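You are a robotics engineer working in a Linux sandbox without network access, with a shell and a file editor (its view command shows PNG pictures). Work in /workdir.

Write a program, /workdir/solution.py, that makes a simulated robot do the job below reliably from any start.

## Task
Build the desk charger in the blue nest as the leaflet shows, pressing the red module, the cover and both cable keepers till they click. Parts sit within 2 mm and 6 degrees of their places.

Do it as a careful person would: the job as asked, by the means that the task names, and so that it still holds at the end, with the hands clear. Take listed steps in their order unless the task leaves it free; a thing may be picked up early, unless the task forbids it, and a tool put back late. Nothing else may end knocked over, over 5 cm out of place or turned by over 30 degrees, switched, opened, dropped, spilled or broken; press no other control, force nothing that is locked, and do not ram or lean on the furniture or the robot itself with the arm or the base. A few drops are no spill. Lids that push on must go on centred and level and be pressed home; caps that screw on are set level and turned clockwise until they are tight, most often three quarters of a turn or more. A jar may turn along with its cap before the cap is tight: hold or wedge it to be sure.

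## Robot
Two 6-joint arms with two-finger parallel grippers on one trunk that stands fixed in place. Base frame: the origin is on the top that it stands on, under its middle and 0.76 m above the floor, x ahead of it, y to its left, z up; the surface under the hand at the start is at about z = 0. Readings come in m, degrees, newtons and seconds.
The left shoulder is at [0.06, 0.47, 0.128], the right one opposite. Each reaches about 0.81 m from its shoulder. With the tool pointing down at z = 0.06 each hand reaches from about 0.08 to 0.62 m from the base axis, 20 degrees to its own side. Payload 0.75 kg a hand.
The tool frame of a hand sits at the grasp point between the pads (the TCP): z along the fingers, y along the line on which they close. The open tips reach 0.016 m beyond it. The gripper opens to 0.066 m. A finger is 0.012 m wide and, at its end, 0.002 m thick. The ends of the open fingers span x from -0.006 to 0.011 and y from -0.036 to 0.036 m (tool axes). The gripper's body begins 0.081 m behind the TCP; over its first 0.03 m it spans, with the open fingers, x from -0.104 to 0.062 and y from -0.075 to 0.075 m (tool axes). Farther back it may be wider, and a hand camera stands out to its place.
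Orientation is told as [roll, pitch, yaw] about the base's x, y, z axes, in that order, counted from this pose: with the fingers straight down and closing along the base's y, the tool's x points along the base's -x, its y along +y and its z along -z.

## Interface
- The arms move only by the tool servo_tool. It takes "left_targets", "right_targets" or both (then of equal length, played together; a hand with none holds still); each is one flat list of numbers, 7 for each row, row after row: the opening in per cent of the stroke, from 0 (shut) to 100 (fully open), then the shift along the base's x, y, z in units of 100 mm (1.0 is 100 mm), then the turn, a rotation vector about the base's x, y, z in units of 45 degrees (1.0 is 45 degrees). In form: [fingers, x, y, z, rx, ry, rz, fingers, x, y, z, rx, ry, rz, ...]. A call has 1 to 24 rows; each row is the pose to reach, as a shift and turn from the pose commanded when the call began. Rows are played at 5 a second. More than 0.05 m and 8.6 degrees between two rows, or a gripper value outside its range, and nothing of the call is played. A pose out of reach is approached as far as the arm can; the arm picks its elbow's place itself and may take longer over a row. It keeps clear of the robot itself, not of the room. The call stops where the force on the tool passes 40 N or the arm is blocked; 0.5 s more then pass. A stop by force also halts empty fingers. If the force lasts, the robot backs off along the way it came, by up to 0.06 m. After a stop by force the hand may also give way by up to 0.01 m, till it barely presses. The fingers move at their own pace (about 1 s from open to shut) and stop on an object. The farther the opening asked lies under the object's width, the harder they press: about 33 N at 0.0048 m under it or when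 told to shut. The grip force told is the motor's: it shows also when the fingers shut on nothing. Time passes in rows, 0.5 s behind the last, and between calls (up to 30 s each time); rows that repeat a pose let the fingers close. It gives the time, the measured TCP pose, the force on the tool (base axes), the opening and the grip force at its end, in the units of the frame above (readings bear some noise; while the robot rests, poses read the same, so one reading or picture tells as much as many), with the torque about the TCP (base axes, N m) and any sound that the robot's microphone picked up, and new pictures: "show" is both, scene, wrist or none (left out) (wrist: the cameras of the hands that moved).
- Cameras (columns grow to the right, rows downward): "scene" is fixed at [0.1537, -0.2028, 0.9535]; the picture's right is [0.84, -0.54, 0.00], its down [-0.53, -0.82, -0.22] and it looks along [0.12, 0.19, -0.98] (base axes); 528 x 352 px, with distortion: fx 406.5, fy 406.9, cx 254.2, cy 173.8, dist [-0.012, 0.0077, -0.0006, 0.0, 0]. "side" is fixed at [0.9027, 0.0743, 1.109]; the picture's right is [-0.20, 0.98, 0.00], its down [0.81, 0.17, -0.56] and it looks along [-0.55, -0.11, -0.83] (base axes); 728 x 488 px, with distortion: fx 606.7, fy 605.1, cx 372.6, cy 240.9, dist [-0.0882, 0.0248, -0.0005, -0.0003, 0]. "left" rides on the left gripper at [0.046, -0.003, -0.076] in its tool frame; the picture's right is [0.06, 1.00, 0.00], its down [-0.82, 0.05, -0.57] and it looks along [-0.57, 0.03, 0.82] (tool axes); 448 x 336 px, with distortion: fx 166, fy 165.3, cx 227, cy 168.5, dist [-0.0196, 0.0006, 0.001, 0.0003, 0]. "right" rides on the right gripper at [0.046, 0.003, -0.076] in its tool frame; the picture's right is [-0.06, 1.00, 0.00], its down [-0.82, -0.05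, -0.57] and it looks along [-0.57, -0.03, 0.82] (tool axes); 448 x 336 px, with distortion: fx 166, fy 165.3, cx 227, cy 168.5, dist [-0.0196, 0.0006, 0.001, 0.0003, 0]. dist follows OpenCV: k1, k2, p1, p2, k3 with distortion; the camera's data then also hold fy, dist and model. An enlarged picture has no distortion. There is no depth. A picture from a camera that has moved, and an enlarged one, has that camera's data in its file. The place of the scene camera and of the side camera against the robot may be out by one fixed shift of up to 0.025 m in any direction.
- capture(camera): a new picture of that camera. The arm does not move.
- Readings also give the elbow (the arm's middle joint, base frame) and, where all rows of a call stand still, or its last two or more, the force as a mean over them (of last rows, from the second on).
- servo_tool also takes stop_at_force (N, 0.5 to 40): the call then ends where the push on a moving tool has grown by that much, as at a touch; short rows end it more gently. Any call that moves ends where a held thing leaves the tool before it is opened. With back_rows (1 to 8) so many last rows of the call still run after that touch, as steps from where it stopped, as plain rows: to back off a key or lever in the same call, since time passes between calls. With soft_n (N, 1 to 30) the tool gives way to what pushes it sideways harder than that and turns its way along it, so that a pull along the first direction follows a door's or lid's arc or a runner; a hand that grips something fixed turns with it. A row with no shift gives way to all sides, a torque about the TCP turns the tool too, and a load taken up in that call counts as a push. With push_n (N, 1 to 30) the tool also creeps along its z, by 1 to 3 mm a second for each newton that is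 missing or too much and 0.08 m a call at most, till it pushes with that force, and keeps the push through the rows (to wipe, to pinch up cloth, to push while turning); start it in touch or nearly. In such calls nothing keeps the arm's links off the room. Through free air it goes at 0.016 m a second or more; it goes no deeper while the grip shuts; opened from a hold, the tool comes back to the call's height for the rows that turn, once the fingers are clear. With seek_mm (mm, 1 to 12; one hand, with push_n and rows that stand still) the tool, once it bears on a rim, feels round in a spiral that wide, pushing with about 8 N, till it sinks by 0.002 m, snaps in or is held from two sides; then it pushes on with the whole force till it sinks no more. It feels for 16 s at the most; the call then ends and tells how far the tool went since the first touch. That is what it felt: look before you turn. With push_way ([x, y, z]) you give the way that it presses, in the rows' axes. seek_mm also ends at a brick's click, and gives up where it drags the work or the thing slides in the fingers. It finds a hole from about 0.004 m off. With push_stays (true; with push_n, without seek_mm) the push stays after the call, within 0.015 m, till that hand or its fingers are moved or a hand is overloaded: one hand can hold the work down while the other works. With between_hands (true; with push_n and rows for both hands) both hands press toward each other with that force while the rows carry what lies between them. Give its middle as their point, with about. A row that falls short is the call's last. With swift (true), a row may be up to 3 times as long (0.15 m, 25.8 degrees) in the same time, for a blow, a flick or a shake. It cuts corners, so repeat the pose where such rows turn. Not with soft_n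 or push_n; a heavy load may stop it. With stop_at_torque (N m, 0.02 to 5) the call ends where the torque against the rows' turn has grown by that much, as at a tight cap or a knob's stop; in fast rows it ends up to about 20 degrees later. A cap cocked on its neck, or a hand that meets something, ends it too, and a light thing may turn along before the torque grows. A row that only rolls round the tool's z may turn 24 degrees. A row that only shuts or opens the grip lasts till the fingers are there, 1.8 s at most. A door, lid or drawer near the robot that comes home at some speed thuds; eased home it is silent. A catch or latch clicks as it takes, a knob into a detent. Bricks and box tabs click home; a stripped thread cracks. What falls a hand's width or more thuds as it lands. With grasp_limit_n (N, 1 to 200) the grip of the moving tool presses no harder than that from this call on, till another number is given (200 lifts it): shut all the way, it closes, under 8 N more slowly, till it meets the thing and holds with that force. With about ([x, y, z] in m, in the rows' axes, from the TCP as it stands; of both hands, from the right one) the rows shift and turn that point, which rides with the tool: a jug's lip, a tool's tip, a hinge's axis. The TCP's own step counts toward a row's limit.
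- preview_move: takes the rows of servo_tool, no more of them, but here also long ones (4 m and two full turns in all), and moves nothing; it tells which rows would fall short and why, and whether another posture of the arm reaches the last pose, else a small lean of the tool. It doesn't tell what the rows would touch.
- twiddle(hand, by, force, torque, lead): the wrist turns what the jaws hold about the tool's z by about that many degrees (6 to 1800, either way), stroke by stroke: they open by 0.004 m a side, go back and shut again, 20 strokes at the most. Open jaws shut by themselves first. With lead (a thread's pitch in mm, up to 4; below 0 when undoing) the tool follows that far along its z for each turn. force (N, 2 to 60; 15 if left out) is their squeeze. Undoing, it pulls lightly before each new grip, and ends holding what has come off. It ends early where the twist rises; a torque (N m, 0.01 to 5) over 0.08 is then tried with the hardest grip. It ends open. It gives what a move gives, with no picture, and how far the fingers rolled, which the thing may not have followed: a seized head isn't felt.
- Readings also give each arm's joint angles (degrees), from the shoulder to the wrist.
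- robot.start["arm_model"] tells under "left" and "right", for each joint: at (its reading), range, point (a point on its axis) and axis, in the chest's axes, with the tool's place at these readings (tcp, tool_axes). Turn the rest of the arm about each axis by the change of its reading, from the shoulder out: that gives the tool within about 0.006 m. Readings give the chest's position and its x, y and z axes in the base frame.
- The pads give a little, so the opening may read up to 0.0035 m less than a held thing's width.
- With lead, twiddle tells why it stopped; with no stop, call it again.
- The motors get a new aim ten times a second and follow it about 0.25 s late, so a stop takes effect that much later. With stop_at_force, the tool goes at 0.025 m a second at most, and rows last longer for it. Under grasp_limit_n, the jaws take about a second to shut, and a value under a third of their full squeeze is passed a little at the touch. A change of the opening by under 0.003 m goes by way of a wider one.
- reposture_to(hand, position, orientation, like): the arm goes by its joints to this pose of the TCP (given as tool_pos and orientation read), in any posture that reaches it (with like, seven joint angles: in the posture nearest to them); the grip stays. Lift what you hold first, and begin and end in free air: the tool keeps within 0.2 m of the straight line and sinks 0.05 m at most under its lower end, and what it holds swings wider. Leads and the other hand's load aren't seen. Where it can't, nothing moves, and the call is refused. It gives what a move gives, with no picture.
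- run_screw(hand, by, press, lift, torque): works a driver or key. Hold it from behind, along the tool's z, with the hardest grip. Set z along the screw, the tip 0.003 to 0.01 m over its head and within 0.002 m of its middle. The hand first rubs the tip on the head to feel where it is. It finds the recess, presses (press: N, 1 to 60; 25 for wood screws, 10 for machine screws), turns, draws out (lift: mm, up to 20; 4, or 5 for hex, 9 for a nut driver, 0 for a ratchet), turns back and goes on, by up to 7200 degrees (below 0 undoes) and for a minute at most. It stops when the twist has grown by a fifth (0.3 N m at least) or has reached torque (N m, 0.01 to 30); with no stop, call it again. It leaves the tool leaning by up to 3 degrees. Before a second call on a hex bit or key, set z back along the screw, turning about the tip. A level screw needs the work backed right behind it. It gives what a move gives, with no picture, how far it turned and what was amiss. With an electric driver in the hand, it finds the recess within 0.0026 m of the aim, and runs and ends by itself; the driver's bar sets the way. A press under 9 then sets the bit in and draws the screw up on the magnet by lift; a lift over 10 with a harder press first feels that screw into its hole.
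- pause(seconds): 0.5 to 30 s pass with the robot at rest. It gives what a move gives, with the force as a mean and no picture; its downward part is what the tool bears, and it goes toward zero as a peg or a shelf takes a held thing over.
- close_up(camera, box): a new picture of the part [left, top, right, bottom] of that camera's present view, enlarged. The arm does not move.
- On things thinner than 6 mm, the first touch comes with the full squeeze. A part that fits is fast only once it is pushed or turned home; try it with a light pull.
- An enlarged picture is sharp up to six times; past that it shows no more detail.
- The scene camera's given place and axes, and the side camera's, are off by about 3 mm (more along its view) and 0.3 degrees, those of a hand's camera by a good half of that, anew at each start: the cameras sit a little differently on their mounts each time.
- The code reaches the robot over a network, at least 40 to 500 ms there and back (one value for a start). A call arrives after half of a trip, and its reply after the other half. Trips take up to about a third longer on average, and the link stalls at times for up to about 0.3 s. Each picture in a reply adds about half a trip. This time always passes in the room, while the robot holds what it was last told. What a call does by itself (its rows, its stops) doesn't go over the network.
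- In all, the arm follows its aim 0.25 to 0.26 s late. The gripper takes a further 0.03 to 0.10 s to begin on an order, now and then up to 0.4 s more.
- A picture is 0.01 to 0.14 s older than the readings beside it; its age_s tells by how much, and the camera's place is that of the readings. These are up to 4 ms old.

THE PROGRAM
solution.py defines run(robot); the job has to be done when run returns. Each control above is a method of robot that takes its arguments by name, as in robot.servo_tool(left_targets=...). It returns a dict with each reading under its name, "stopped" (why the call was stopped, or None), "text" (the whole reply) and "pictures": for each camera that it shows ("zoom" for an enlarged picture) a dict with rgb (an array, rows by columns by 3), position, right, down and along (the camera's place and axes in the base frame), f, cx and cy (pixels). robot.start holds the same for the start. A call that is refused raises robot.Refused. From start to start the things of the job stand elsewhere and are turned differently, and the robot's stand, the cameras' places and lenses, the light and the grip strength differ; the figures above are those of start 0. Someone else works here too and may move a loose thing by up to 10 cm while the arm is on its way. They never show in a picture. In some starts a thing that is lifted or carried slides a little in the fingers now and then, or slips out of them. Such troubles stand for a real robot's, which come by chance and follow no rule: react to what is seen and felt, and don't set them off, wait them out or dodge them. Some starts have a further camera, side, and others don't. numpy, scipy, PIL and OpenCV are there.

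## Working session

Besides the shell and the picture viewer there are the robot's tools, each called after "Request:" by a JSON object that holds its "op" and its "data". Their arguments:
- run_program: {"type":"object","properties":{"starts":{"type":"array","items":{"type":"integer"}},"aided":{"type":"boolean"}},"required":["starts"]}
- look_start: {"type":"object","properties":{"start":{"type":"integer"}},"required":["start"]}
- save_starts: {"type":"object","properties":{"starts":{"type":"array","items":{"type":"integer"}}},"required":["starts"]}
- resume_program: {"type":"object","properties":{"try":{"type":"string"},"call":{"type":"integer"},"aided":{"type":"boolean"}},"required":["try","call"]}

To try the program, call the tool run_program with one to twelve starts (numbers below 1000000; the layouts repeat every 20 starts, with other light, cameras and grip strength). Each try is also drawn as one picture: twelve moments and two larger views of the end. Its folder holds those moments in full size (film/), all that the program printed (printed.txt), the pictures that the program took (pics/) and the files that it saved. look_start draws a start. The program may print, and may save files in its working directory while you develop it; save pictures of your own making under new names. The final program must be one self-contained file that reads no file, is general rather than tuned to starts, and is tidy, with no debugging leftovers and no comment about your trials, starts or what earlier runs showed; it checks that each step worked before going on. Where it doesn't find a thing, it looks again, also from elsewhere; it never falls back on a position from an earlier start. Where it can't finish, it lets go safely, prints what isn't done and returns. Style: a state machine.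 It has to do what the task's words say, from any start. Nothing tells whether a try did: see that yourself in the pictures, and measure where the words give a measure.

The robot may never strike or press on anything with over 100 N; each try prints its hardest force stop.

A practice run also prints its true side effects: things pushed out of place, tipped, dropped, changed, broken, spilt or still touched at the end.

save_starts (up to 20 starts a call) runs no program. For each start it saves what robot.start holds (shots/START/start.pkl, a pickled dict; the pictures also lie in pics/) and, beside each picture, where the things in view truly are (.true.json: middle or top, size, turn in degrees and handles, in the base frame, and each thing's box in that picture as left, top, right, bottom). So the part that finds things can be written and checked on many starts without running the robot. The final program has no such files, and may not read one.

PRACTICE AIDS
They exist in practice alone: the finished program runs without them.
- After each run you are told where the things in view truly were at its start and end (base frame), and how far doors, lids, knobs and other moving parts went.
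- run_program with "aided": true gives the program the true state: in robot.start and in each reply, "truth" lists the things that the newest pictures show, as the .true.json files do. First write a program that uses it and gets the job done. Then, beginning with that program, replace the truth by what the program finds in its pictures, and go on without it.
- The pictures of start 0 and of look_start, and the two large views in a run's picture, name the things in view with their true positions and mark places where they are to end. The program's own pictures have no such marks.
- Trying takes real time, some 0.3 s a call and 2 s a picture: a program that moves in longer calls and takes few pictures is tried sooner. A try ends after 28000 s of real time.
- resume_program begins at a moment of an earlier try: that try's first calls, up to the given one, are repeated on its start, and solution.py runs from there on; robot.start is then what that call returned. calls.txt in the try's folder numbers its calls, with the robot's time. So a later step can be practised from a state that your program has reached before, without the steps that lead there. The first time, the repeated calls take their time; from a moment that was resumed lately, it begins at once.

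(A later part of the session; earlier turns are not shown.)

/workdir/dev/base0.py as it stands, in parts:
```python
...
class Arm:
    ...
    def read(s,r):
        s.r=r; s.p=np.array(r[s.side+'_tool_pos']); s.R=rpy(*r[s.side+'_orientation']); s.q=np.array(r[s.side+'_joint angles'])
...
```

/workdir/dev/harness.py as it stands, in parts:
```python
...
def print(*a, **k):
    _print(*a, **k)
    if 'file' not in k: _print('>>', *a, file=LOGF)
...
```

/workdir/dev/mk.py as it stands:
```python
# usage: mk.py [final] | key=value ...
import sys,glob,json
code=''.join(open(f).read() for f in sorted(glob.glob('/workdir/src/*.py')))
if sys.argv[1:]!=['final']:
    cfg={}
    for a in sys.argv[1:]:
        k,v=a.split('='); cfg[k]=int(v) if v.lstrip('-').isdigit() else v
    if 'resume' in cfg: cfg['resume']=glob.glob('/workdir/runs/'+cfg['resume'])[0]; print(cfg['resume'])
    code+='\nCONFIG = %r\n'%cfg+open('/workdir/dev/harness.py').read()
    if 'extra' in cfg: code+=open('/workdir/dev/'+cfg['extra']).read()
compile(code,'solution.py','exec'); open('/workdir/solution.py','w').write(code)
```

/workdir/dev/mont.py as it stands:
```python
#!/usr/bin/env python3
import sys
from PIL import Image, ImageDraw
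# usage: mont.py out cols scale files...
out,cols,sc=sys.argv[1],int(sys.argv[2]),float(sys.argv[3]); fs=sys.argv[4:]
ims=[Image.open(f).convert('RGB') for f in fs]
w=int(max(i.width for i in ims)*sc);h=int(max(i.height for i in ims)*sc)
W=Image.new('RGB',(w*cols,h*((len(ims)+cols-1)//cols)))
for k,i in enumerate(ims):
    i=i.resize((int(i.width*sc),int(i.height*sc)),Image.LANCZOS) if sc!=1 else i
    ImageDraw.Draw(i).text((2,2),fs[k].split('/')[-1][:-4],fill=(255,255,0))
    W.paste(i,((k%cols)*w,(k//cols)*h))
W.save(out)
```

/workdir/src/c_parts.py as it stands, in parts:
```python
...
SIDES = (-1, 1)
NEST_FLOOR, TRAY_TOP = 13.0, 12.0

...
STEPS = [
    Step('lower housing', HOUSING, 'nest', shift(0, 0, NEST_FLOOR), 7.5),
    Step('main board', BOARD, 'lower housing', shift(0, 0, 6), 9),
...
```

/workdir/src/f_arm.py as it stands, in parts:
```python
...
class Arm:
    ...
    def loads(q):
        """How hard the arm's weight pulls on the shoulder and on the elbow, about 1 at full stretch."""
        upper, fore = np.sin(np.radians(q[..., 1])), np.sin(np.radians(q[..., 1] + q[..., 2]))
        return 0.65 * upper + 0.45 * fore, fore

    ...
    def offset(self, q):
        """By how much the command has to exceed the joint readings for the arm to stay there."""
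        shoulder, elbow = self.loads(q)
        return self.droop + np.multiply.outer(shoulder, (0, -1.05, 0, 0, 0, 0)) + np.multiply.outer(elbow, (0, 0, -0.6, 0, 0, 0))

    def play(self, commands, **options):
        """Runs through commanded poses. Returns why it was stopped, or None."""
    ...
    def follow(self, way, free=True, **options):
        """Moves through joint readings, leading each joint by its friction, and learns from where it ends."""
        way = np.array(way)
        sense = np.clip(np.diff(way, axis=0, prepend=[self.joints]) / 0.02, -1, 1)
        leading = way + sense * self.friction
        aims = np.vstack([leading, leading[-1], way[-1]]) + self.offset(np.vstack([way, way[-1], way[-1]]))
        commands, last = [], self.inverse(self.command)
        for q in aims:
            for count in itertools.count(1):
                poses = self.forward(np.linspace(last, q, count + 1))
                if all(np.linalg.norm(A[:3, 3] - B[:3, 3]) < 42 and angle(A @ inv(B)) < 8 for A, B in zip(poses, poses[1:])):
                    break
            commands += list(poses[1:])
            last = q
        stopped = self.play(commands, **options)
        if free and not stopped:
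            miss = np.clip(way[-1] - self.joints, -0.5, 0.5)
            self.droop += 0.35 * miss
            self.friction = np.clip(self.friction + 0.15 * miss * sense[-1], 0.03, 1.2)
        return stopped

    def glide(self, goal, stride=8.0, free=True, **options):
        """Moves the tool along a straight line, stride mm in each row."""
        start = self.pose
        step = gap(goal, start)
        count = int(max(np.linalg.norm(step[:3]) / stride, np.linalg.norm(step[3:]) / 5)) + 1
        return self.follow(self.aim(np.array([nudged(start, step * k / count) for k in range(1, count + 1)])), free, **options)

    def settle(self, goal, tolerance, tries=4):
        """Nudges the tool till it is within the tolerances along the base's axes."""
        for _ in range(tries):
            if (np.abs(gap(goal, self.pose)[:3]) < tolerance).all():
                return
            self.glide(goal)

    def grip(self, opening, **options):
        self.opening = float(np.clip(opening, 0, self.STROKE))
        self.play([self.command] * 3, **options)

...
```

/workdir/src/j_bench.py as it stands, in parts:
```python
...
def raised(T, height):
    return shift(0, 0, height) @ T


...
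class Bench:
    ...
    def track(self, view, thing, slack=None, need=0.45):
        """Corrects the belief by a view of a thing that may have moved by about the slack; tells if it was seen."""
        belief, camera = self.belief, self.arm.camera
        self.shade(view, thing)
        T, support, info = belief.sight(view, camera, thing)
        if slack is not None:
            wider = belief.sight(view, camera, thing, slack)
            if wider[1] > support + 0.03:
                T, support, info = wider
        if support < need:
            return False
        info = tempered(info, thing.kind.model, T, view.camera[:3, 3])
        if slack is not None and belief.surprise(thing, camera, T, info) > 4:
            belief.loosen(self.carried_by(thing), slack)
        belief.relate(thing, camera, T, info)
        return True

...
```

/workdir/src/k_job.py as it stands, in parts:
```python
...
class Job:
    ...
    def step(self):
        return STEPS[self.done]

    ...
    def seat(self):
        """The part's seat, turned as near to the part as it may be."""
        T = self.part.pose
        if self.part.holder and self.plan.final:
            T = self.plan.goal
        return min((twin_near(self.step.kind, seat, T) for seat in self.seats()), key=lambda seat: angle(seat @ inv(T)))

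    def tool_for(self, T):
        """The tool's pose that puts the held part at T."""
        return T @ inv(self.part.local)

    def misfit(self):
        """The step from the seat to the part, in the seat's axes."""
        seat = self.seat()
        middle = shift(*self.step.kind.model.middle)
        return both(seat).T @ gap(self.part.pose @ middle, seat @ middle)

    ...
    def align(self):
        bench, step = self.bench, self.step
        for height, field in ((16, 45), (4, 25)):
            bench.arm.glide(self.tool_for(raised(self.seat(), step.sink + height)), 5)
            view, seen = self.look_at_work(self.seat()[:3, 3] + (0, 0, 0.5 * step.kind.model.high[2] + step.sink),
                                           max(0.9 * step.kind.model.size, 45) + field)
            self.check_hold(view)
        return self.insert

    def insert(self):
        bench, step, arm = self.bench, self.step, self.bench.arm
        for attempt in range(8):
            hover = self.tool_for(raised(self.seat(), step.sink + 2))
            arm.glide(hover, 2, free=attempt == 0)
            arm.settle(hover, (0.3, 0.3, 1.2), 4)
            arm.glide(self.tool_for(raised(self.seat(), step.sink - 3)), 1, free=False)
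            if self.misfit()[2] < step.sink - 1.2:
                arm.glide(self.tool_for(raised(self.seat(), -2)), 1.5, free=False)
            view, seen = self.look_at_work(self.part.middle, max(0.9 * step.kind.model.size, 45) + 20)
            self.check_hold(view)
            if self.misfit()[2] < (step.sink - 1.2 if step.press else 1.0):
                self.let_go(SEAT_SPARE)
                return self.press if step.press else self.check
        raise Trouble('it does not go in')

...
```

```bash
cd /workdir; cat runs/014_start7/log.txt | cut -c1-150 | head -110; python dev/mont.py pics/m.png 4 1.0 $(ls runs/014_start7/v/*o.png | head -16)
```

```text
STATE 0 lower housing survey t=0 real=0
     mv 4 l free to [-113.5  369.6  201. ] miss [-0.29 -0.4   1.  ] F [ 1.5 -0.5 -1.1] w 66.0
     mv 6 r free to [-111.4 -369.7  199. ] miss [ 1.81  0.3  -1.  ] F [ 2.1 -1.5 -2.9] w 65.9
STATE 7 lower housing find t=14 real=8
     mv 9 l free to [176.6 -94.1 166.8] miss [-1.53 -1.59 -4.49] F [-0.2 -3.5 -0.4] w 66.0
   adopt 0010 NEST [ 168.06 -147.07   14.07] yaw 104.2 tilt 4.2
   track 0011 FM OK sup [0.88] inn [ 0.45  0.33 -1.4   0.02 -0.21  0.09] z -1.0
   track 0011 FP OK sup [0.89] inn [ 0.16 -0.08 -0.    0.13  0.13  0.54] z -1.0
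     mv 12 l free to [ 151.66 -105.5    94.22] miss [-4.47  1.28 -1.24] F [-1.4 16.2 -1.4] w 66.0
   track 0013 NEST OK sup [0.74] inn [ 0.67  0.21  1.46  0.22 -0.99  0.05] z -1.0
     mv 15 l free to [ 178.81 -111.01   96.24] miss [-0.48  1.34 -3.87] F [-3.2  5.3 -1.3] w 66.0
   track 0016 NEST OK sup [0.86] inn [-2.39 -0.95  0.34 -0.8   0.19 -0.05] z -1.0
     mv 17 l free to [ 187.43 -109.32   94.47] miss [ 0.26 -0.2  -4.75] F [  3.4 -12.4   0.8] w 66.0
   track 0018 NEST OK sup [0.84] inn [-0.23  0.75 -0.15 -0.29  0.24  0.01] z -1.0
     mv 19 l free to [385.97 -17.82 182.66] miss [ 2.65  0.82 -0.51] F [ 6.1 -6.5  1.9] w 66.0
   track 0020 TRAY OK sup [0.9] inn [-0.28  6.93  2.17 -0.42 -0.28  1.56] z -1.0
     mv 21 l free to [456.88  76.83 116.4 ] miss [1.21 3.69 2.96] F [-5.9  5.4 -2.1] w 66.0
     mv 24 l free to [426.88  52.71 112.3 ] miss [ 1.3   0.76 -3.07] F [ 2.4 -1.8 -0.9] w 66.0
   adopt 0025 HOUSING [452.2   45.1   20.43] yaw -89.7 tilt 0.8
STATE 25 lower housing choose t=49 real=31
   plan 0.51 left w 58 final lean 15/15 tip [-0.39 -0.   11.45] goal [ 174.6  -129.69   12.91]
STATE 25 lower housing pick t=49 real=31
     mv 26 l free to [449.52  45.16  79.34] miss [-2.72 -2.37 -0.96] F [-8.7  7.6 -2.7] w 66.0
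     mv 27 l free to [452.85  46.    68.1 ] miss [ 0.73 -1.53  1.8 ] F [ 2.8 -4.2  0.2] w 66.0
   track 0028 HOUSING OK sup [0.76 0.76] inn [-0.36 -0.04  0.88  0.28 -0.16  0.21] z 1.7
     mv 29 l free to [453.38  46.56  58.77] miss [ 1.37 -0.84  3.12] F [ 7.4 -6.6  1.5] w 66.0
     mv 30 l free to [451.98  48.01  55.65] miss [-0.03  0.61  0.01] F [ 9.2 -9.4 -0.1] w 66.0
     mv 31 l free to [451.69  48.03  42.61] miss [-0.21  0.63 -0.04] F [-9.1  7.4 -0.6] w 66.0
     mv 32 l free to [452.92  47.36  38.11] miss [ 1.05 -0.04 -0.54] F [ 1.1 -1.   0.4] w 66.0
     mv 33 l free to [452.08  47.96  35.34] miss [ 0.21  0.56 -3.31] F [ 9.2 -8.4 -0.3] w 66.0
     mv 34 l free to [451.22  48.61  36.07] miss [-0.65  1.21 -2.58] F [ 6.1 -5.9 -1.2] w 66.0
     mv 36 l cont to [451.09  49.36  48.43] miss [-0.06  0.54  0.02] F [-9.1  8.  -2.3] w 57.1
     mv 37 l free to [451.43  49.72  68.22] miss [ 0.34  0.36 -2.22] F [ 9.6 -7.2 -0.4] w 57.1
   track 0038 HOUSING OK sup [0.71 0.71] inn [ 0.28  0.36  0.33  0.23 -0.91  0.05] z 1.5
STATE 38 lower housing carry t=71 real=46
     mv 39 l free to [ 172.71 -125.92   71.99] miss [-1.45  1.13  2.4 ] F [-2.7 15.4 -4.2] w 57.0
STATE 39 lower housing align t=75 real=49
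     mv 40 l free to [ 173.76 -129.47   63.36] miss [-0.39 -2.43  1.76] F [ 1.6 -9.9 -0.2] w 57.0
   track 0041 NEST OK sup [0.75 0.75] inn [ 0.28 -0.63  0.28 -0.25  1.28  0.2 ] z 3.9
   track 0041 HOUSING OK sup [0.35 0.71] inn [-0.47  0.63 -9.14  1.07  1.04 -0.01] z 39.1
     mv 42 l free to [ 175.16 -128.94   58.32] miss [ 0.92 -1.63 -0.18] F [  2.  -12.5   0. ] w 57.0
   track 0043 NEST OK sup [0.88 0.85] inn [-0.57  0.03  0.22  0.08  0.32 -0.35] z 2.9
   track 0043 HOUSING OK sup [0.72 0.72] inn [ 0.04 -0.14 -0.32 -0.09  0.08 -0.11] z 1.0
STATE 43 lower housing insert t=79 real=53
     mv 44 l free to [ 175.24 -128.17   56.14] miss [ 1.07 -0.82 -0.52] F [  2.6 -15.7   1. ] w 57.0
     mv 45 l free to [ 174.86 -126.85   55.37] miss [ 0.69  0.5  -1.3 ] F [ 1.7 -7.2 -0.6] w 57.0
     mv 46 l free to [ 173.55 -127.47   56.34] miss [-0.62 -0.13 -0.33] F [  2.4 -16.1   1.1] w 57.0
     mv 47 l free to [ 173.64 -124.93   55.66] miss [-0.53  2.41 -1.01] F [-0.6  6.6 -2.1] w 57.0
     mv 48 l free to [ 174.22 -127.16   57.11] miss [0.05 0.19 0.45] F [-1.9  6.9 -2.6] w 57.0
     mv 49 l cont to [ 173.42 -129.09   55.51] miss [-0.75 -1.74  3.84] F [ 1.2 -9.  -0.8] w 57.0
   misfit [ 1.66 -1.24  8.36 -0.17 -0.4   0.1 ]
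   track 0050 NEST OK sup [0.9  0.91] inn [-0.24  1.58  0.21 -0.15  0.05 -0.09] z 2.7
   track 0050 HOUSING OK sup [0.73 0.73] inn [ 0.07  0.   -0.22  0.48  0.06 -0.02] z 1.8
   misfit [ 1.45 -1.92  8.57 -0.26 -0.27  0.07]
     mv 51 l cont to [ 173.17 -127.69   57.79] miss [-0.99 -0.38  1.04] F [  2.2 -11.5   0.5] w 57.0
     mv 52 l free to [ 173.83 -126.27   57.27] miss [-0.34  1.04  0.52] F [-2.1 13.3 -3.5] w 57.0
     mv 53 l free to [ 173.61 -127.08   57.55] miss [-0.55  0.22  0.8 ] F [ 0.8  2.4 -1.8] w 57.0
     mv 54 l free to [ 172.96 -127.57   55.79] miss [-1.2  -0.27 -0.96] F [ 1.8 -3.3 -1.3] w 57.0
     mv 55 l free to [ 173.64 -127.69   54.9 ] miss [-0.53 -0.39 -1.85] F [ 0.7 -4.7 -3.1] w 57.0
     mv 56 l cont to [ 174.87 -126.9    51.02] miss [ 0.7   0.4  -0.73] F [ 1.  -4.1 -2.9] w 57.0
   misfit [-0.17  0.79  3.78  0.02 -0.1   0.04]
     mv 57 l cont to [ 175.02 -127.54   50.79] miss [ 0.86 -0.23  5.54] F [ 0.6 -8.2  5.7] w 57.0
   track 0058 NEST OK sup [0.85 0.85] inn [ 0.42 -1.69  0.18 -0.23 -0.04 -0.04] z 3.8
   track 0058 HOUSING OK sup [0.73 0.72] inn [ 0.03  0.11 -0.18  0.6   0.09 -0.01] z 2.3
   misfit [ 0.45 -0.01  3.35  0.08 -0.28  0.03]
     mv 59 l cont to [ 174.91 -128.45   61.21] miss [ 0.76 -1.36  4.45] F [ 1.4 -8.1  1. ] w 57.0
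     mv 60 l free to [ 174.3  -125.9    59.34] miss [0.16 1.18 2.58] F [-2.6 14.  -1.8] w 57.0
     mv 61 l free to [ 174.46 -127.3    55.05] miss [ 0.32 -0.22 -1.72] F [-1.5  6.9 -3.2] w 57.0
     mv 62 l free to [ 173.79 -127.24   56.75] miss [-0.36 -0.15 -0.02] F [ 0.   0.3 -3.1] w 57.0
     mv 63 l free to [ 174.96 -127.05   59.82] miss [0.82 0.03 3.05] F [-0.4  1.1 -0.5] w 57.0
     mv 64 l cont to [ 174.17 -126.62   54.18] miss [0.03 0.46 2.42] F [-2.7  9.7 -2.1] w 57.0
   misfit [-0.41  0.15  6.92  0.04 -0.07 -0.25]
   track 0065 NEST OK sup [0.84 0.88] inn [-1.1   4.57 -0.16 -0.07  0.07 -0.04] z 11.7
   track 0065 HOUSING OK sup [0.73 0.73] inn [ 0.04  0.02 -0.06  0.25 -0.05 -0.01] z 0.9
   misfit [ 3.84 -0.53  7.01  0.06 -0.02 -0.25]
     mv 66 l cont to [ 173.79 -124.19   56.79] miss [ 0.58 -1.09  0.02] F [ 0.7 -4.4 -1.6] w 57.0
     mv 67 l free to [ 173.03 -122.96   56.71] miss [-0.19  0.15 -0.06] F [-0.5 -1.7 -0.4] w 57.0
     mv 68 l cont to [ 174.05 -122.88   53.21] miss [0.84 0.22 1.44] F [-2.1 11.4 -2.5] w 57.0
   misfit [ 0.02  0.88  5.94  0.06 -0.06 -0.08]
     mv 69 l cont to [ 174.15 -126.07   50.56] miss [ 0.94 -2.96  5.29] F [-0.3  1.6 -2.1] w 57.0
   track 0070 NEST OK sup [0.81 0.83] inn [ 1.14 -5.19 -0.08 -0.15  0.08 -0.01] z 8.9
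   track 0070 HOUSING OK sup [0.7 0.7] inn [ 0.01  0.3  -0.1   1.28  0.14  0.05] z 4.6
   misfit [-0.51 -0.51  3.18  0.08  0.29 -0.06]
     mv 71 l cont to [ 174.4  -127.79   56.64] miss [ 0.45 -1.46 -0.14] F [  3.1 -10.7  -0.1] w 57.0
     mv 72 l free to [ 174.3  -127.38   56.06] miss [ 0.36 -1.05 -0.73] F [  3.3 -12.9  -0.5] w 57.0
     mv 73 l free to [ 174.24 -126.36   55.69] miss [ 0.29 -0.03 -1.09] F [ 0.7  1.  -1.8] w 57.0
     mv 74 l cont to [ 174.71 -126.09   52.54] miss [0.76 0.24 0.76] F [ 1.8 -7.8 -0.7] w 57.3
   misfit [-0.04  0.87  5.26  0.18  0.01  0.03]
     mv 75 l cont to [ 175.21 -126.92   52.26] miss [ 1.26 -0.59  6.98] F [-0.2  3.9  0.9] w 57.3
   track 0076 NEST OK sup [0.85 0.86] inn [-0.17  0.86 -0.12 -0.07  0.07 -0.03] z 1.8
   track 0076 HOUSING OK sup [0.74 0.73] inn [ 0.17 -0.36  0.4  -1.43 -0.62  0.14] z 4.7
   misfit [ 1.36 -0.17  5.57  0.31 -2.02 -0.11]
     mv 77 l cont to [ 173.88 -127.34   57.45] miss [-0.24 -0.84  0.97] F [  4.1 -16.2  -0.2] w 57.3
     mv 78 l free to [ 173.22 -125.91   56.9 ] miss [-0.89  0.6   0.42] F [-1.   2.8 -1.8] w 57.3
     mv 79 l free to [ 174.11 -127.64   57.77] miss [-0.   -1.13  1.29] F [ 1.  -8.  -0.7] w 57.3
     mv 80 l free to [ 174.2  -125.81   56.99] miss [0.08 0.7  0.51] F [-2.9  8.7 -2.7] w 57.3
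     mv 81 l free to [ 174.01 -126.43   53.84] miss [-0.11  0.07 -2.64] F [ 1.8 -2.  -4. ] w 57.3
     mv 82 l cont to [ 174.73 -126.55   51.41] miss [ 0.62 -0.04 -0.07] F [  4.3 -15.5   0.9] w 57.3
   misfit [ 0.33  0.6   4.45  0.05 -0.32 -0.05]
     mv 83 l cont to [ 174.76 -127.37   50.36] miss [ 0.65 -0.86  5.38] F [  1.9 -11.    3. ] w 57.3
   track 0084 NEST OK sup [0.81 0.83] inn [ 0.36 -1.55 -0.03 -0.06  0.01  0.01] z 2.8
   track 0084 HOUSING OK sup [0.73 0.73] inn [-0.    0.29 -0.03  0.87 -0.01 -0.01] z 2.5
   misfit [ 0.4  -0.53  3.17  0.06 -0.12  0.01]
     mv 85 l cont to [ 174.41 -125.6    57.2 ] miss [0.19 1.2  0.74] F [-1.5  6.5 -2.6] w 57.3
     mv 86 l free to [ 174.88 -125.68   59.54] miss [0.67 1.12 3.08] F [-3.8 17.  -2.8] w 57.3
     mv 87 l free to [ 175.03 -127.32   58.7 ] miss [ 0.81 -0.52  2.24] F [ 1.3 -5.7  0.1] w 57.3
     mv 88 l free to [ 174.43 -126.99   54.25] miss [ 0.21 -0.19 -2.21] F [ 2.1 -4.  -2. ] w 57.3
     mv 89 l free to [ 173.62 -127.32   59.85] miss [-0.6  -0.52  3.39] F [ 1.3 -8.8  1.4] w 57.3
     mv 90 l cont to [ 174.74 -126.67   51.8 ] miss [0.52 0.13 0.33] F [-2.  14.6 -2.3] w 57.3
   misfit [-0.1   0.57  4.82  0.08  0.26  0.03]
```

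View /workdir/pics/m.png

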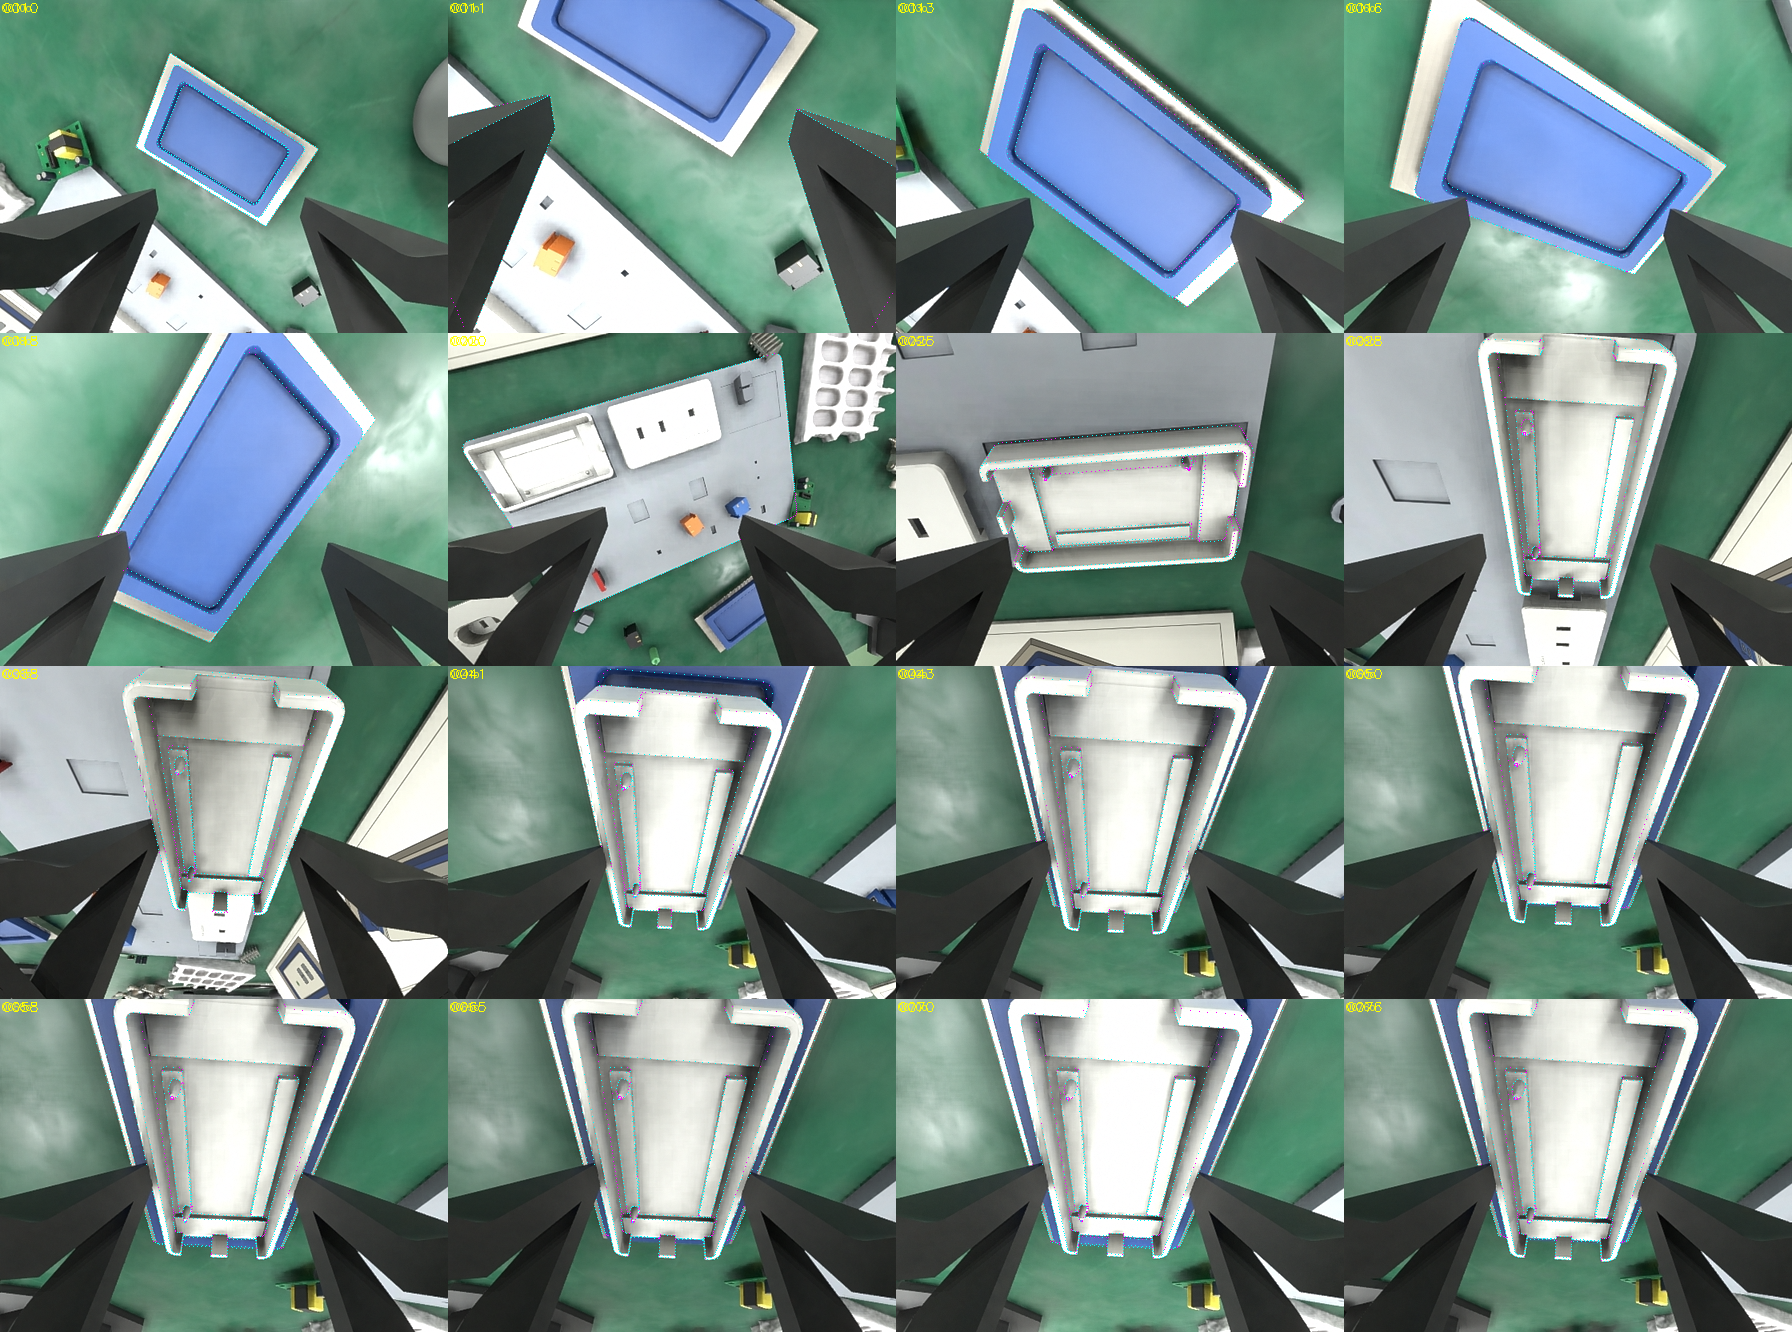

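```bash
cd /workdir; python - <<'E'
import json,numpy as np
np.set_printoptions(precision=2,suppress=True,linewidth=200,floatmode='fixed',sign=' ')
for l in list(open('runs/014_start7/moves.txt'))[:42]:
    s,q0,g,q,c,f,n=json.loads(l); q0,g,q,c=map(np.array,(q0,g,q,c))
    print(np.round(g[1:3]).astype(int),'d',np.clip(g-q0,-9,9),'miss',q-g,'off',(c-g)[:3])
print(f)
E
```

```text
[-19 112] d [-9.00 -9.00  9.00  0.17 -9.00  9.00] miss [ 0.06  0.08 -0.25  0.00  0.16 -0.14] off [-0.00 -0.25 -0.60]
[-19 112] d [ 9.00 -9.00  9.00  0.16 -9.00 -9.00] miss [-0.33 -0.13  0.28 -0.00  0.05 -0.23] off [ 0.00 -0.25 -0.60]
[ 45  43] d [ 9.00  9.00 -9.00 -9.00 -9.00 -9.00] miss [-0.26  0.95 -0.94  0.26  0.67 -0.19] off [-0.02 -0.98 -0.51]
[ 49  50] d [-9.00  3.37  8.16  9.00 -9.00 -9.00] miss [-0.43 -0.28  0.69  0.02 -0.21 -0.08] off [ 0.07 -1.19 -0.33]
[ 56  35] d [ 6.79  6.78 -9.00 -9.00  9.00  9.00] miss [ 0.01  0.02  0.64 -0.09 -0.25 -0.21] off [ 0.22 -1.14 -0.51]
[ 53  41] d [ 3.75 -2.42  4.62 -9.00 -4.94  9.00] miss [ 0.06  0.17  0.62 -0.16 -0.78  0.32] off [ 0.22 -1.13 -0.69]
[ 42  46] d [ 9.00 -9.00  3.86  8.50 -3.16 -5.47] miss [ 0.18  0.10 -0.05  0.24 -0.17  0.02] off [ 0.20 -1.10 -0.86]
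[ 43  57] d [ 9.00  0.76  9.00 -9.00 -4.20 -9.00] miss [ 0.36 -0.43  0.14  0.07  0.38  0.46] off [ 0.13 -1.14 -0.84]
[ 48  47] d [-9.00  5.57 -9.00  9.00  9.00 -9.00] miss [ 0.18  0.39 -0.12 -0.09  0.02  0.11] off [ 0.01 -1.03 -0.89]
[ 53  45] d [ 8.47  4.62 -1.43 -9.00 -5.06  9.00] miss [-0.41  0.12 -0.06  0.16  0.06 -0.57] off [-0.06 -1.20 -0.85]
[ 53  47] d [ 0.40  0.43  1.77 -0.32 -2.27  1.06] miss [-0.06  0.04 -0.39  0.00 -0.00  0.11] off [ 0.09 -1.25 -0.82]
[ 54  48] d [ 0.02  0.56  1.31  0.02 -1.56  0.01] miss [ 0.04 -0.22 -0.13 -0.05 -0.20  0.04] off [ 0.11 -1.26 -0.68]
[ 54  48] d [-0.04  0.22  0.13  0.05  0.20 -0.04] miss [ 0.04 -0.12  0.22 -0.01 -0.10  0.04] off [ 0.09 -1.18 -0.64]
[ 54  49] d [-0.05  0.81  1.05 -0.16 -1.81  0.40] miss [ 0.05 -0.02  0.03 -0.04  0.15  0.13] off [ 0.08 -1.14 -0.71]
[ 55  50] d [-0.05  0.25  0.32 -0.01 -0.72 -0.00] miss [ 0.06  0.13 -0.13  0.03 -0.10 -0.05] off [ 0.06 -1.14 -0.72]
[ 55  50] d [-0.06 -0.13  0.13 -0.03  0.10  0.05] miss [ 0.04  0.15  0.36  0.00 -0.48 -0.03] off [ 0.04 -1.18 -0.67]
[ 55  50] d [-0.04 -0.15 -0.36 -0.00  0.48  0.03] miss [ 0.05  0.13  0.22 -0.00  0.03 -0.06] off [ 0.03 -1.24 -0.80]
[ 53  46] d [ 0.00 -1.06 -2.34  0.25  3.32 -0.74] miss [ 0.01  0.30 -0.16  0.11  0.11 -0.16] off [ 0.01 -1.28 -0.89]
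[ 58  38] d [-9.00  4.23 -7.92  9.00 -2.45 -9.00] miss [-0.06 -0.08 -0.38 -0.19  0.87  0.38] off [ 0.01 -1.42 -0.83]
[ 58  39] d [ 0.06  0.35  1.42  0.19 -2.17 -0.39] miss [-0.07  0.42 -1.08 -0.02  0.45 -0.08] off [ 0.03 -1.39 -0.70]
[ 57  42] d [-0.08 -1.27  3.51  0.92 -3.40 -0.53] miss [ 0.11  0.28 -0.44 -0.17 -0.09 -0.09] off [ 0.05 -1.53 -0.52]
[ 57  42] d [-0.05 -0.13  0.55  0.13 -0.14  0.27] miss [ 0.10  0.12 -0.09 -0.05 -0.23 -0.05] off [ 0.01 -1.63 -0.37]
[ 57  42] d [-0.10 -0.12  0.09  0.05  0.23  0.05] miss [ 0.10  0.05  0.14 -0.10 -0.09  0.06] off [-0.02 -1.67 -0.33]
[ 57  42] d [-0.10 -0.05 -0.14  0.10  0.09 -0.06] miss [-0.05 -0.16  0.40 -0.03 -0.44 -0.10] off [-0.06 -1.69 -0.38]
[ 57  42] d [ 0.05  0.16 -0.40  0.03  0.44  0.10] miss [-0.04 -0.19  0.45  0.11  0.25 -0.10] off [-0.04 -1.63 -0.52]
[ 57  42] d [ 0.04  0.19 -0.45 -0.11 -0.25  0.10] miss [-0.03  0.03 -0.16  0.14  0.24 -0.10] off [-0.03 -1.57 -0.68]
[ 57  42] d [ 0.06  0.09  0.01  0.13  0.01  0.09] miss [-0.02 -0.06 -0.05  0.02  0.41 -0.05] off [-0.01 -1.58 -0.62]
[ 57  42] d [ 0.02  0.06  0.05 -0.02 -0.41  0.05] miss [-0.06 -0.04 -0.11  0.05  0.24 -0.09] off [-0.01 -1.56 -0.60]
[ 57  42] d [ 0.06  0.04  0.11 -0.05 -0.24  0.09] miss [-0.04  0.12 -0.07 -0.26  0.02 -0.01] off [ 0.02 -1.55 -0.57]
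[ 57  42] d [ 0.04 -0.12  0.07  0.26 -0.02  0.01] miss [-0.03  0.07  0.25 -0.07 -0.42  0.02] off [ 0.03 -1.59 -0.54]
[ 57  43] d [-0.06  0.28  0.23  0.04  0.06 -0.40] miss [ 0.01 -0.22 -0.13  0.08  0.58  0.16] off [ 0.04 -1.61 -0.63]
[ 57  43] d [-0.01  0.22  0.13 -0.08 -0.58 -0.16] miss [ 0.02  0.41 -0.50  0.02  0.38 -0.27] off [ 0.04 -1.53 -0.59]
[ 57  43] d [-0.02 -0.41  0.50 -0.02 -0.38  0.27] miss [-0.02 -0.22  0.48 -0.04 -0.54  0.05] off [ 0.03 -1.68 -0.41]
[ 57  43] d [ 0.02  0.22 -0.48  0.04  0.54 -0.05] miss [-0.03 -0.34  0.10  0.35 -0.04 -0.25] off [ 0.04 -1.60 -0.58]
[ 55  45] d [-0.01 -0.09  0.12 -0.07  0.24 -0.05] miss [ 0.02  0.05 -0.11 -0.10  0.18 -0.07] off [ 0.05 -1.47 -0.61]
[ 55  45] d [-0.06 -0.16  0.22  0.13  0.24 -0.14] miss [ 0.06  0.16 -0.12 -0.14 -0.23  0.14] off [ 0.04 -1.49 -0.57]
[ 55  45] d [-0.06 -0.16  0.12  0.14  0.23 -0.14] miss [ 0.07  0.16 -0.11 -0.16  0.05  0.15] off [ 0.02 -1.55 -0.53]
[ 57  43] d [ 0.10  0.02  0.12 -0.21  0.08  0.10] miss [-0.09  0.02 -0.17  0.07  0.43 -0.06] off [-0.00 -1.61 -0.49]
[ 57  43] d [ 0.09 -0.02  0.17 -0.07 -0.43  0.06] miss [ 0.01 -0.11  0.03 -0.09 -0.33  0.25] off [ 0.03 -1.62 -0.43]
[ 57  43] d [-0.01  0.11 -0.03  0.09  0.33 -0.25] miss [-0.00 -0.03 -0.08  0.08  0.31  0.22] off [ 0.03 -1.58 -0.44]
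[ 57  43] d [ 0.00  0.03  0.08 -0.08 -0.31 -0.22] miss [-0.02 -0.00  0.54  0.04 -0.65  0.07] off [ 0.03 -1.57 -0.42]
[ 56  43] d [-0.05  0.54 -0.90  0.02  0.59 -0.07] miss [ 0.07 -0.42  0.19  0.05  0.21  0.11] off [ 0.04 -1.57 -0.59]
[0.3438199651455517, 0.9262866469804192, 0.40498707431072023, 0.07399430514890894, 0.03, 0.34888253627726346]
```

```bash
cd /workdir; sed -i 's/NEST_FLOOR, TRAY_TOP = 13.0, 12.0/NEST_FLOOR, TRAY_TOP = 16.0, 12.0/; s/shift(0, 0, NEST_FLOOR), 7.5)/shift(0, 0, NEST_FLOOR), 4.6)/' src/c_parts.py
sed -i 's/if wider\[1\] > support + 0.03:/if wider[1] > support + 0.08:/' src/j_bench.py
sed -i '/cv2.putText(v.im/d' dev/harness.py
python - <<'E'
s=open('/workdir/src/f_arm.py').read()
s=s.replace('''    def grip(self, opening, **options):''','''    def seek(self, way, force, width):
        """Pushes the tool along the way, feeling round for a hole."""
        stopped = self.play([self.command] * 3, push_n=force, seek_mm=width, push_way=way.tolist())
        self.command = self.reading
        return stopped

    def grip(self, opening, **options):''')
s=s.replace("self.friction = np.clip(self.friction + 0.15 * miss * sense[-1], 0.03, 1.2)","self.friction = np.clip(self.friction + 0.08 * miss * sense[-1], 0.03, 1.2)")
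s=s.replace("self.droop += 0.35 * miss","self.droop += 0.25 * miss")
s=s.replace("(0, -1.05, 0, 0, 0, 0)","(0, -1.3, 0, 0, 0, 0)")
open('/workdir/src/f_arm.py','w').write(s)
s=open('/workdir/src/k_job.py').read()
s=s.replace('''        for attempt in range(8):
            hover = self.tool_for(raised(self.seat(), step.sink + 2))
            arm.glide(hover, 2, free=attempt == 0)
            arm.settle(hover, (0.3, 0.3, 1.2), 4)
            arm.glide(self.tool_for(raised(self.seat(), step.sink - 3)), 1, free=False)
''','''        for attempt in range(4):
            hover = self.tool_for(raised(self.seat(), step.sink + 2.5))
            arm.glide(hover, 2, free=attempt == 0)
            arm.settle(hover, (0.5, 0.5, 1.5), 3)
            arm.glide(self.tool_for(raised(self.seat(), step.sink - 4)), 1, free=False)
            if self.misfit()[2] > step.sink - 1.2 and attempt > 1:
                arm.seek(-Z, 8, 3)
                print(arm.text[-400:])
''')
s=s.replace("((16, 45), (4, 25))","((16, 70), (4, 40))")
open('/workdir/src/k_job.py','w').write(s)
E
python dev/mk.py aided=1 until=5
```

```text
(no output)
```

Request:
{"op": "run_program", "data": {"starts": [3,2], "aided": true}}

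```text
start 3: the program ran to its end; ended at 433 s after 222 calls; force stops 21, the hardest at 55 N; side effects: desk sink is still touched; desk tray is still touched; picture: runs/015_start3/film.png
truly, at the start (base frame, m): assembly nest middle [0.17, -0.093, 0.011], turned 160.0 degrees; lower housing middle [0.457, -0.01, 0.02], turned -90.0 degrees; main board middle [0.455, -0.25, 0.022], turned -90.0 degrees; mains inlet middle [0.437, 0.086, 0.011], turned -178.0 degrees; blue port block middle [0.384, -0.232, 0.023], turned 130.0 degrees; orange port block middle [0.371, -0.272, 0.023], turned 117.0 degrees; cooling block middle [0.521, 0.049, 0.005], turned -2.0 degrees; light guide middle [0.22, -0.257, 0.016], turned -73.0 degrees; control module middle [0.325, -0.002, 0.018], turned -90.0 degrees; top cover middle [0.457, -0.138, 0.018], turned -90.0 degrees; cable keeper middle [0.512, -0.251, 0.007], turned 164.0 degrees; cable keeper middle [0.262, -0.271, 0.008], turned -48.0 degrees; closing jig middle [0.33, 0.12, 0.021], turned -90.0 degrees; screwed charger board middle [0.475, 0.12, 0.02], turned -80.0 degrees; fitted charger board middle [0.291, 0.234, 0.01], turned -50.0 degrees; charger middle [0.3, 0.242, 0.01], turned -50.0 degrees
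truly, at the end (base frame, m): assembly nest middle [0.158, -0.121, 0.011], turned 151.0 degrees; lower housing middle [0.157, -0.122, 0.026], turned -29.0 degrees; main board middle [0.157, -0.122, 0.033], turned -29.0 degrees; mains inlet middle [0.437, 0.086, 0.011], turned -178.0 degrees; blue port block middle [0.383, -0.23, 0.023], turned 130.0 degrees; orange port block middle [0.37, -0.27, 0.023], turned 116.0 degrees; cooling block middle [0.196, -0.095, 0.097], turned 152.0 degrees; light guide middle [0.176, -0.139, 0.03], turned 141.0 degrees; control module middle [0.325, 0.0, 0.018], turned -90.0 degrees; top cover middle [0.456, -0.137, 0.018], turned -90.0 degrees; cable keeper middle [0.512, -0.251, 0.007], turned 164.0 degrees; cable keeper middle [0.262, -0.271, 0.008], turned -48.0 degrees; kit tray middle [0.394, -0.12, 0.006], turned -90.0 degrees; closing jig middle [0.33, 0.12, 0.021], turned -90.0 degrees; fitted charger board middle [0.291, 0.234, 0.01], turned -50.0 degrees; screwed charger board middle [0.475, 0.12, 0.02], turned -80.0 degrees
truly, parts that move: tester power button slides from 0 (shut) to 3 (open) mm: -0 at the start, -0 to -0 on the way, -0 at the end; test button slides from 0 (shut) to 3 (open) mm: -0 at the start, -0 to -0 on the way, -0 at the end
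CHECK lower housing True [-0.12  0.75  1.23 -0.14  0.11  0.08]
CHECK main board True [-0.31  0.42  0.21  0.04 -0.21  0.01]
CHECK light guide True [-0.51  0.29 -1.06 -0.04 -0.32 -1.33]
 14.0
right_joint angles: [41.7, 31.8, 0.0, 102.9, 65.5, 96.5, 41.7]
right_elbow: [0.2179, -0.3326, 0.3538]
right joints allow a turn about the tool's z of: [130.0, -210.0]
the right tool went since the first touch: [-0.0023, -0.0041, 0.0004]
chest position: [-0.0001, -0.0001, 0.128]
chest axes: [[1.0, 0.0, 0.0001], [0.0, 1.0, -0.0001], [-0.0001, 0.0001, 1.0]]
stops so far: 16, the hardest at 55 N
ce: 13.2
right_joint angles: [41.2, 30.8, 0.0, 105.0, 67.8, 94.4, 40.7]
right_elbow: [0.2164, -0.337, 0.3551]
right joints allow a turn about the tool's z of: [130.0, -210.0]
the right tool went since the first touch: [0.0004, 0.0005, 0.0004]
chest position: [-0.0001, -0.0001, 0.128]
chest axes: [[1.0, 0.0, 0.0001], [0.0, 1.0, -0.0001], [-0.0001, 0.0001, 1.0]]
stops so far: 21, the hardest at 55 N
cooling block: it does not go in
END done 3 calls 222 t=432 real=714 cpu=29

start 2: the program ran to its end; ended at 103 s after 59 calls; force stops 0; side effects: none; picture: runs/015_start2/film.png
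truly, at the start (base frame, m): assembly nest middle [0.19, -0.014, 0.011], turned -95.0 degrees; lower housing middle [0.42, 0.107, 0.022], turned -104.0 degrees; main board middle [0.426, -0.16, 0.023], turned -38.0 degrees; mains inlet middle [0.247, 0.112, 0.011], turned -165.0 degrees; blue port block middle [0.316, 0.051, 0.023], turned -9.0 degrees; orange port block middle [0.334, -0.099, 0.023], turned -91.0 degrees; cooling block middle [0.297, -0.211, 0.005], turned -98.0 degrees; light guide middle [0.209, 0.125, 0.016], turned -65.0 degrees; control module middle [0.325, 0.098, 0.018], turned -90.0 degrees; top cover middle [0.457, -0.038, 0.018], turned -90.0 degrees; cable keeper middle [0.494, 0.103, 0.02], turned 88.0 degrees; cable keeper middle [0.395, -0.014, 0.02], turned 84.0 degrees; kit tray middle [0.395, -0.022, 0.006], turned -90.0 degrees; closing jig middle [0.33, 0.22, 0.021], turned -90.0 degrees; torn foam tray middle [0.446, -0.294, 0.01], turned -105.0 degrees; screwed charger board middle [0.475, 0.22, 0.02], turned -80.0 degrees
truly, at the end (base frame, m): assembly nest middle [0.19, -0.014, 0.011], turned -95.0 degrees; lower housing middle [0.191, -0.015, 0.026], turned -95.0 degrees; main board middle [0.426, -0.16, 0.023], turned -38.0 degrees; mains inlet middle [0.247, 0.112, 0.011], turned -165.0 degrees; blue port block middle [0.316, 0.051, 0.023], turned -9.0 degrees; orange port block middle [0.334, -0.099, 0.023], turned -91.0 degrees; cooling block middle [0.297, -0.211, 0.005], turned -98.0 degrees; light guide middle [0.209, 0.125, 0.016], turned -65.0 degrees; control module middle [0.325, 0.098, 0.018], turned -90.0 degrees; top cover middle [0.457, -0.038, 0.018], turned -90.0 degrees; cable keeper middle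 [0.494, 0.103, 0.02], turned 88.0 degrees; cable keeper middle [0.395, -0.014, 0.02], turned 84.0 degrees; kit tray middle [0.395, -0.022, 0.006], turned -90.0 degrees; closing jig middle [0.33, 0.22, 0.021], turned -90.0 degrees; torn foam tray middle [0.446, -0.294, 0.01], turned -105.0 degrees; usb test plug middle [0.203, 0.525, 0.004], turned -90.0 degrees
truly, parts that move: feeder side door turns from 0 (shut) to 110 (open) degrees: 0 at the start, 0 to 0 on the way, 0 at the end
CHECK lower housing True [ 0.21  0.69  0.32  0.09 -0.25  0.11]
main board: the nest is not where it was
END done 1 calls 59 t=103 real=72 cpu=7
```

```bash
cd /workdir; grep -n "STATE.*cooling" runs/015_start3/log.txt | head -20; awk '/STATE.*cooling block carry/{c++} c>=1' runs/015_start3/log.txt | grep -v "^>>\|^right\|^chest" | cut -c1-170 | head -50;  python dev/mont.py pics/m.png 5 0.8 $(ls runs/015_start3/v/*o.png | tail -n +10 | head -30)
```

```text
189:STATE 135 cooling block find t=218 real=225
193:STATE 140 cooling block choose t=231 real=239
196:STATE 142 cooling block pick t=241 real=250
212:STATE 159 cooling block carry t=267 real=279
214:STATE 161 cooling block put_down t=274 real=289
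220:STATE 167 cooling block find t=283 real=302
224:STATE 171 cooling block choose t=290 real=311
227:STATE 173 cooling block pick t=298 real=319
240:STATE 187 cooling block carry t=320 real=344
242:STATE 188 cooling block align t=325 real=353
254:STATE 192 cooling block insert t=329 real=366
340:STATE 222 cooling block recover t=432 real=714
STATE 159 cooling block carry t=267 real=279
     mv 161 l free to [217.45  16.63  45.48] miss [ 1.83 -0.35  4.2 ] F [ 1.3 -2.2  0.3] w 29.3
STATE 161 cooling block put_down t=274 real=289
   track 0162 COOLER OK sup [0.77 0.78] inn [ 0.17 -0.03  1.52  1.31  0.02  0.06] z 2.6
     mv 163 l free to [215.26  18.37  22.69] miss [-0.29  1.28  1.91] F [-6.  12.  -0.3] w 29.3
     mv 164 l cont to [216.31  16.21  18.13] miss [ 0.76 -0.88  2.36] F [  6.  -11.4   3.1] w 29.3
     mv 166 l cont to [216.05  16.29  30.91] miss [0.33 0.78 0.66] F [ 3.9 -6.8  0.2] w 39.1
     mv 167 l free to [216.31  17.12  47.31] miss [0.26 0.83 0.4 ] F [-3.   5.8 -1.7] w 39.1
STATE 167 cooling block find t=283 real=302
     mv 168 l free to [202.09  21.48  67.89] miss [-2.05 -1.57  0.5 ] F [ 1.  -5.6 -0.2] w 66.1
     mv 170 l free to [215.57  25.67  66.89] miss [-0.53 -0.75  1.21] F [ 0.7 -4.1  0.4] w 66.1
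   adopt 0171 COOLER [208.9   20.07   5.13] yaw -120.1 tilt 90.0
STATE 171 cooling block choose t=290 real=311
     mv 173 l free to [-110.8   377.69  203.04] miss [2.48 0.83 1.68] F [ 3.2 -0.1 -1.6] w 66.1
   plan 4.69 right w 30 final lean 45/45 tip [-0.  0. 17.] goal [167.33 -92.6   20.83]
STATE 173 cooling block pick t=298 real=319
     mv 175 r free to [196.47  26.54  63.07] miss [-0.86  0.03  2.58] F [-0.8 -9.   0.6] w 38.7
     mv 176 r free to [196.8  26.9  46.1] miss [-0.6   0.27 -0.4 ] F [-0.5  1.4 -0.3] w 38.7
   track 0177 COOLER OK sup [0.82 0.82] inn [-0.76 -0.31  1.86 -0.67  0.35 -0.29] z 2.9
     mv 178 r free to [196.71  25.36  32.31] miss [-0.75 -1.07 -3.32] F [-0.4 -4.4 -1.3] w 38.7
     mv 179 r free to [198.31  26.78  34.2 ] miss [ 0.85  0.34 -1.43] F [ 0.5  4.8 -1.6] w 38.7
     mv 180 r free to [197.92  26.12  22.42] miss [ 0.44 -0.35 -0.21] F [-0.3  5.6  0.1] w 38.7
     mv 181 r free to [198.12  25.42  21.12] miss [ 0.63 -1.07  2.5 ] F [  0.3 -15.    1.2] w 38.7
     mv 182 r free to [198.43  27.31  19.41] miss [0.94 0.83 0.78] F [ 0.9  6.5 -1.4] w 38.7
     mv 183 r free to [197.93  26.41  18.92] miss [ 0.44 -0.08  0.29] F [ 0.4 -4.1  0.5] w 38.7
     mv 185 r cont to [197.82  26.33  26.25] miss [-0.11 -0.07 -4.81] F [ 0.5 14.4 -2.9] w 29.3
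     mv 186 r free to [197.1   25.72  44.44] miss [-0.72 -0.62 -3.81] F [ 0.6  4.5 -1.5] w 29.3
   track 0187 COOLER OK sup [0.83 0.83] inn [-0.02  0.08  0.96 -0.55  0.03 -0.16] z 2.2
STATE 187 cooling block carry t=320 real=344
     mv 188 r free to [181.87 -96.55  72.54] miss [ 2.24  0.25 -2.07] F [ 2.5  2.2 -0.9] w 29.5
STATE 188 cooling block align t=325 real=353
     mv 189 r free to [183.21 -93.94  68.14] miss [3.58 2.86 1.52] F [6.4 8.5 1.5] w 29.5
   track 0190 BOARD NO sup [0.14 0.1 ] inn [-0.66 -0.56 -0.23 -0.04  0.31 -1.04] z -1.0
   track 0190 HOUSING NO sup [0.11 0.13] inn [-0.84 -0.62  0.79  0.05 -0.37  3.41] z -1.0
   track 0190 NEST NO sup [0.13 0.17] inn [ 1.84 -1.48 -0.3  -0.68 -0.35 -3.13] z -1.0
   track 0190 COOLER OK sup [0.43 0.72] inn [ 14.17  -4.82   5.95 -11.74 -33.42   2.32] z 49.4
   STOPPED 191 stopped in row 7 (right hand): the force on the tool passed its limit at 55 N (the readings are from after the stop); the commanded pose is now the measure
     mv 191 r free to [194.   -94.56  78.14] miss [16.86  1.74 31.38] F [2.9 2.8 2. ] w 29.5
   track 0192 BOARD NO sup [0.07 0.09] inn [-4.17  0.49 -1.56 -0.01 -0.13 -4.01] z -1.0
   track 0192 HOUSING NO sup [0.14 0.16] inn [ 2.53  1.61 -0.53  0.02 -0.51  1.74] z -1.0
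   track 0192 NEST NO sup [0.22 0.29] inn [-5.97 -2.03 -2.92 -2.77 -1.01 -5.4 ] z -1.0
   track 0192 COOLER OK sup [0.76 0.76] inn [ 0.59 -0.07  0.41 -0.31 -1.18  0.19] z 1.4
STATE 192 cooling block insert t=329 real=366
   STOPPED 193 stopped in row 12 (right hand): the force on the tool passed its limit at 41 N (the readings are from after the stop); the commanded pose is now the measur
     mv 193 r free to [197.89 -96.55  87.91] miss [20.88 -0.23 42.91] F [2.1 0.9 2.4] w 29.5
   STOPPED 194 stopped in row 5 (right hand): the force on the tool passed its limit at 47 N (the readings are from after the stop); the commanded pose is now the measure
     mv 194 r free to [201.3  -97.01  93.14] miss [24.29 -0.69 48.13] F [1.8 1.8 0.7] w 29.5
   STOPPED 195 stopped in row 6 (right hand): the force on the tool passed its limit at 47 N (the readings are from after the stop); the commanded pose is now the measure
     mv 195 r free to [202.76 -98.25  96.55] miss [25.75 -1.93 51.54] F [1.1 0.2 2.4] w 29.5
   STOPPED 196 stopped in row 7 (right hand): the force on the tool passed its limit at 44 N (the readings are from after the stop); the commanded pose is now the measure
```

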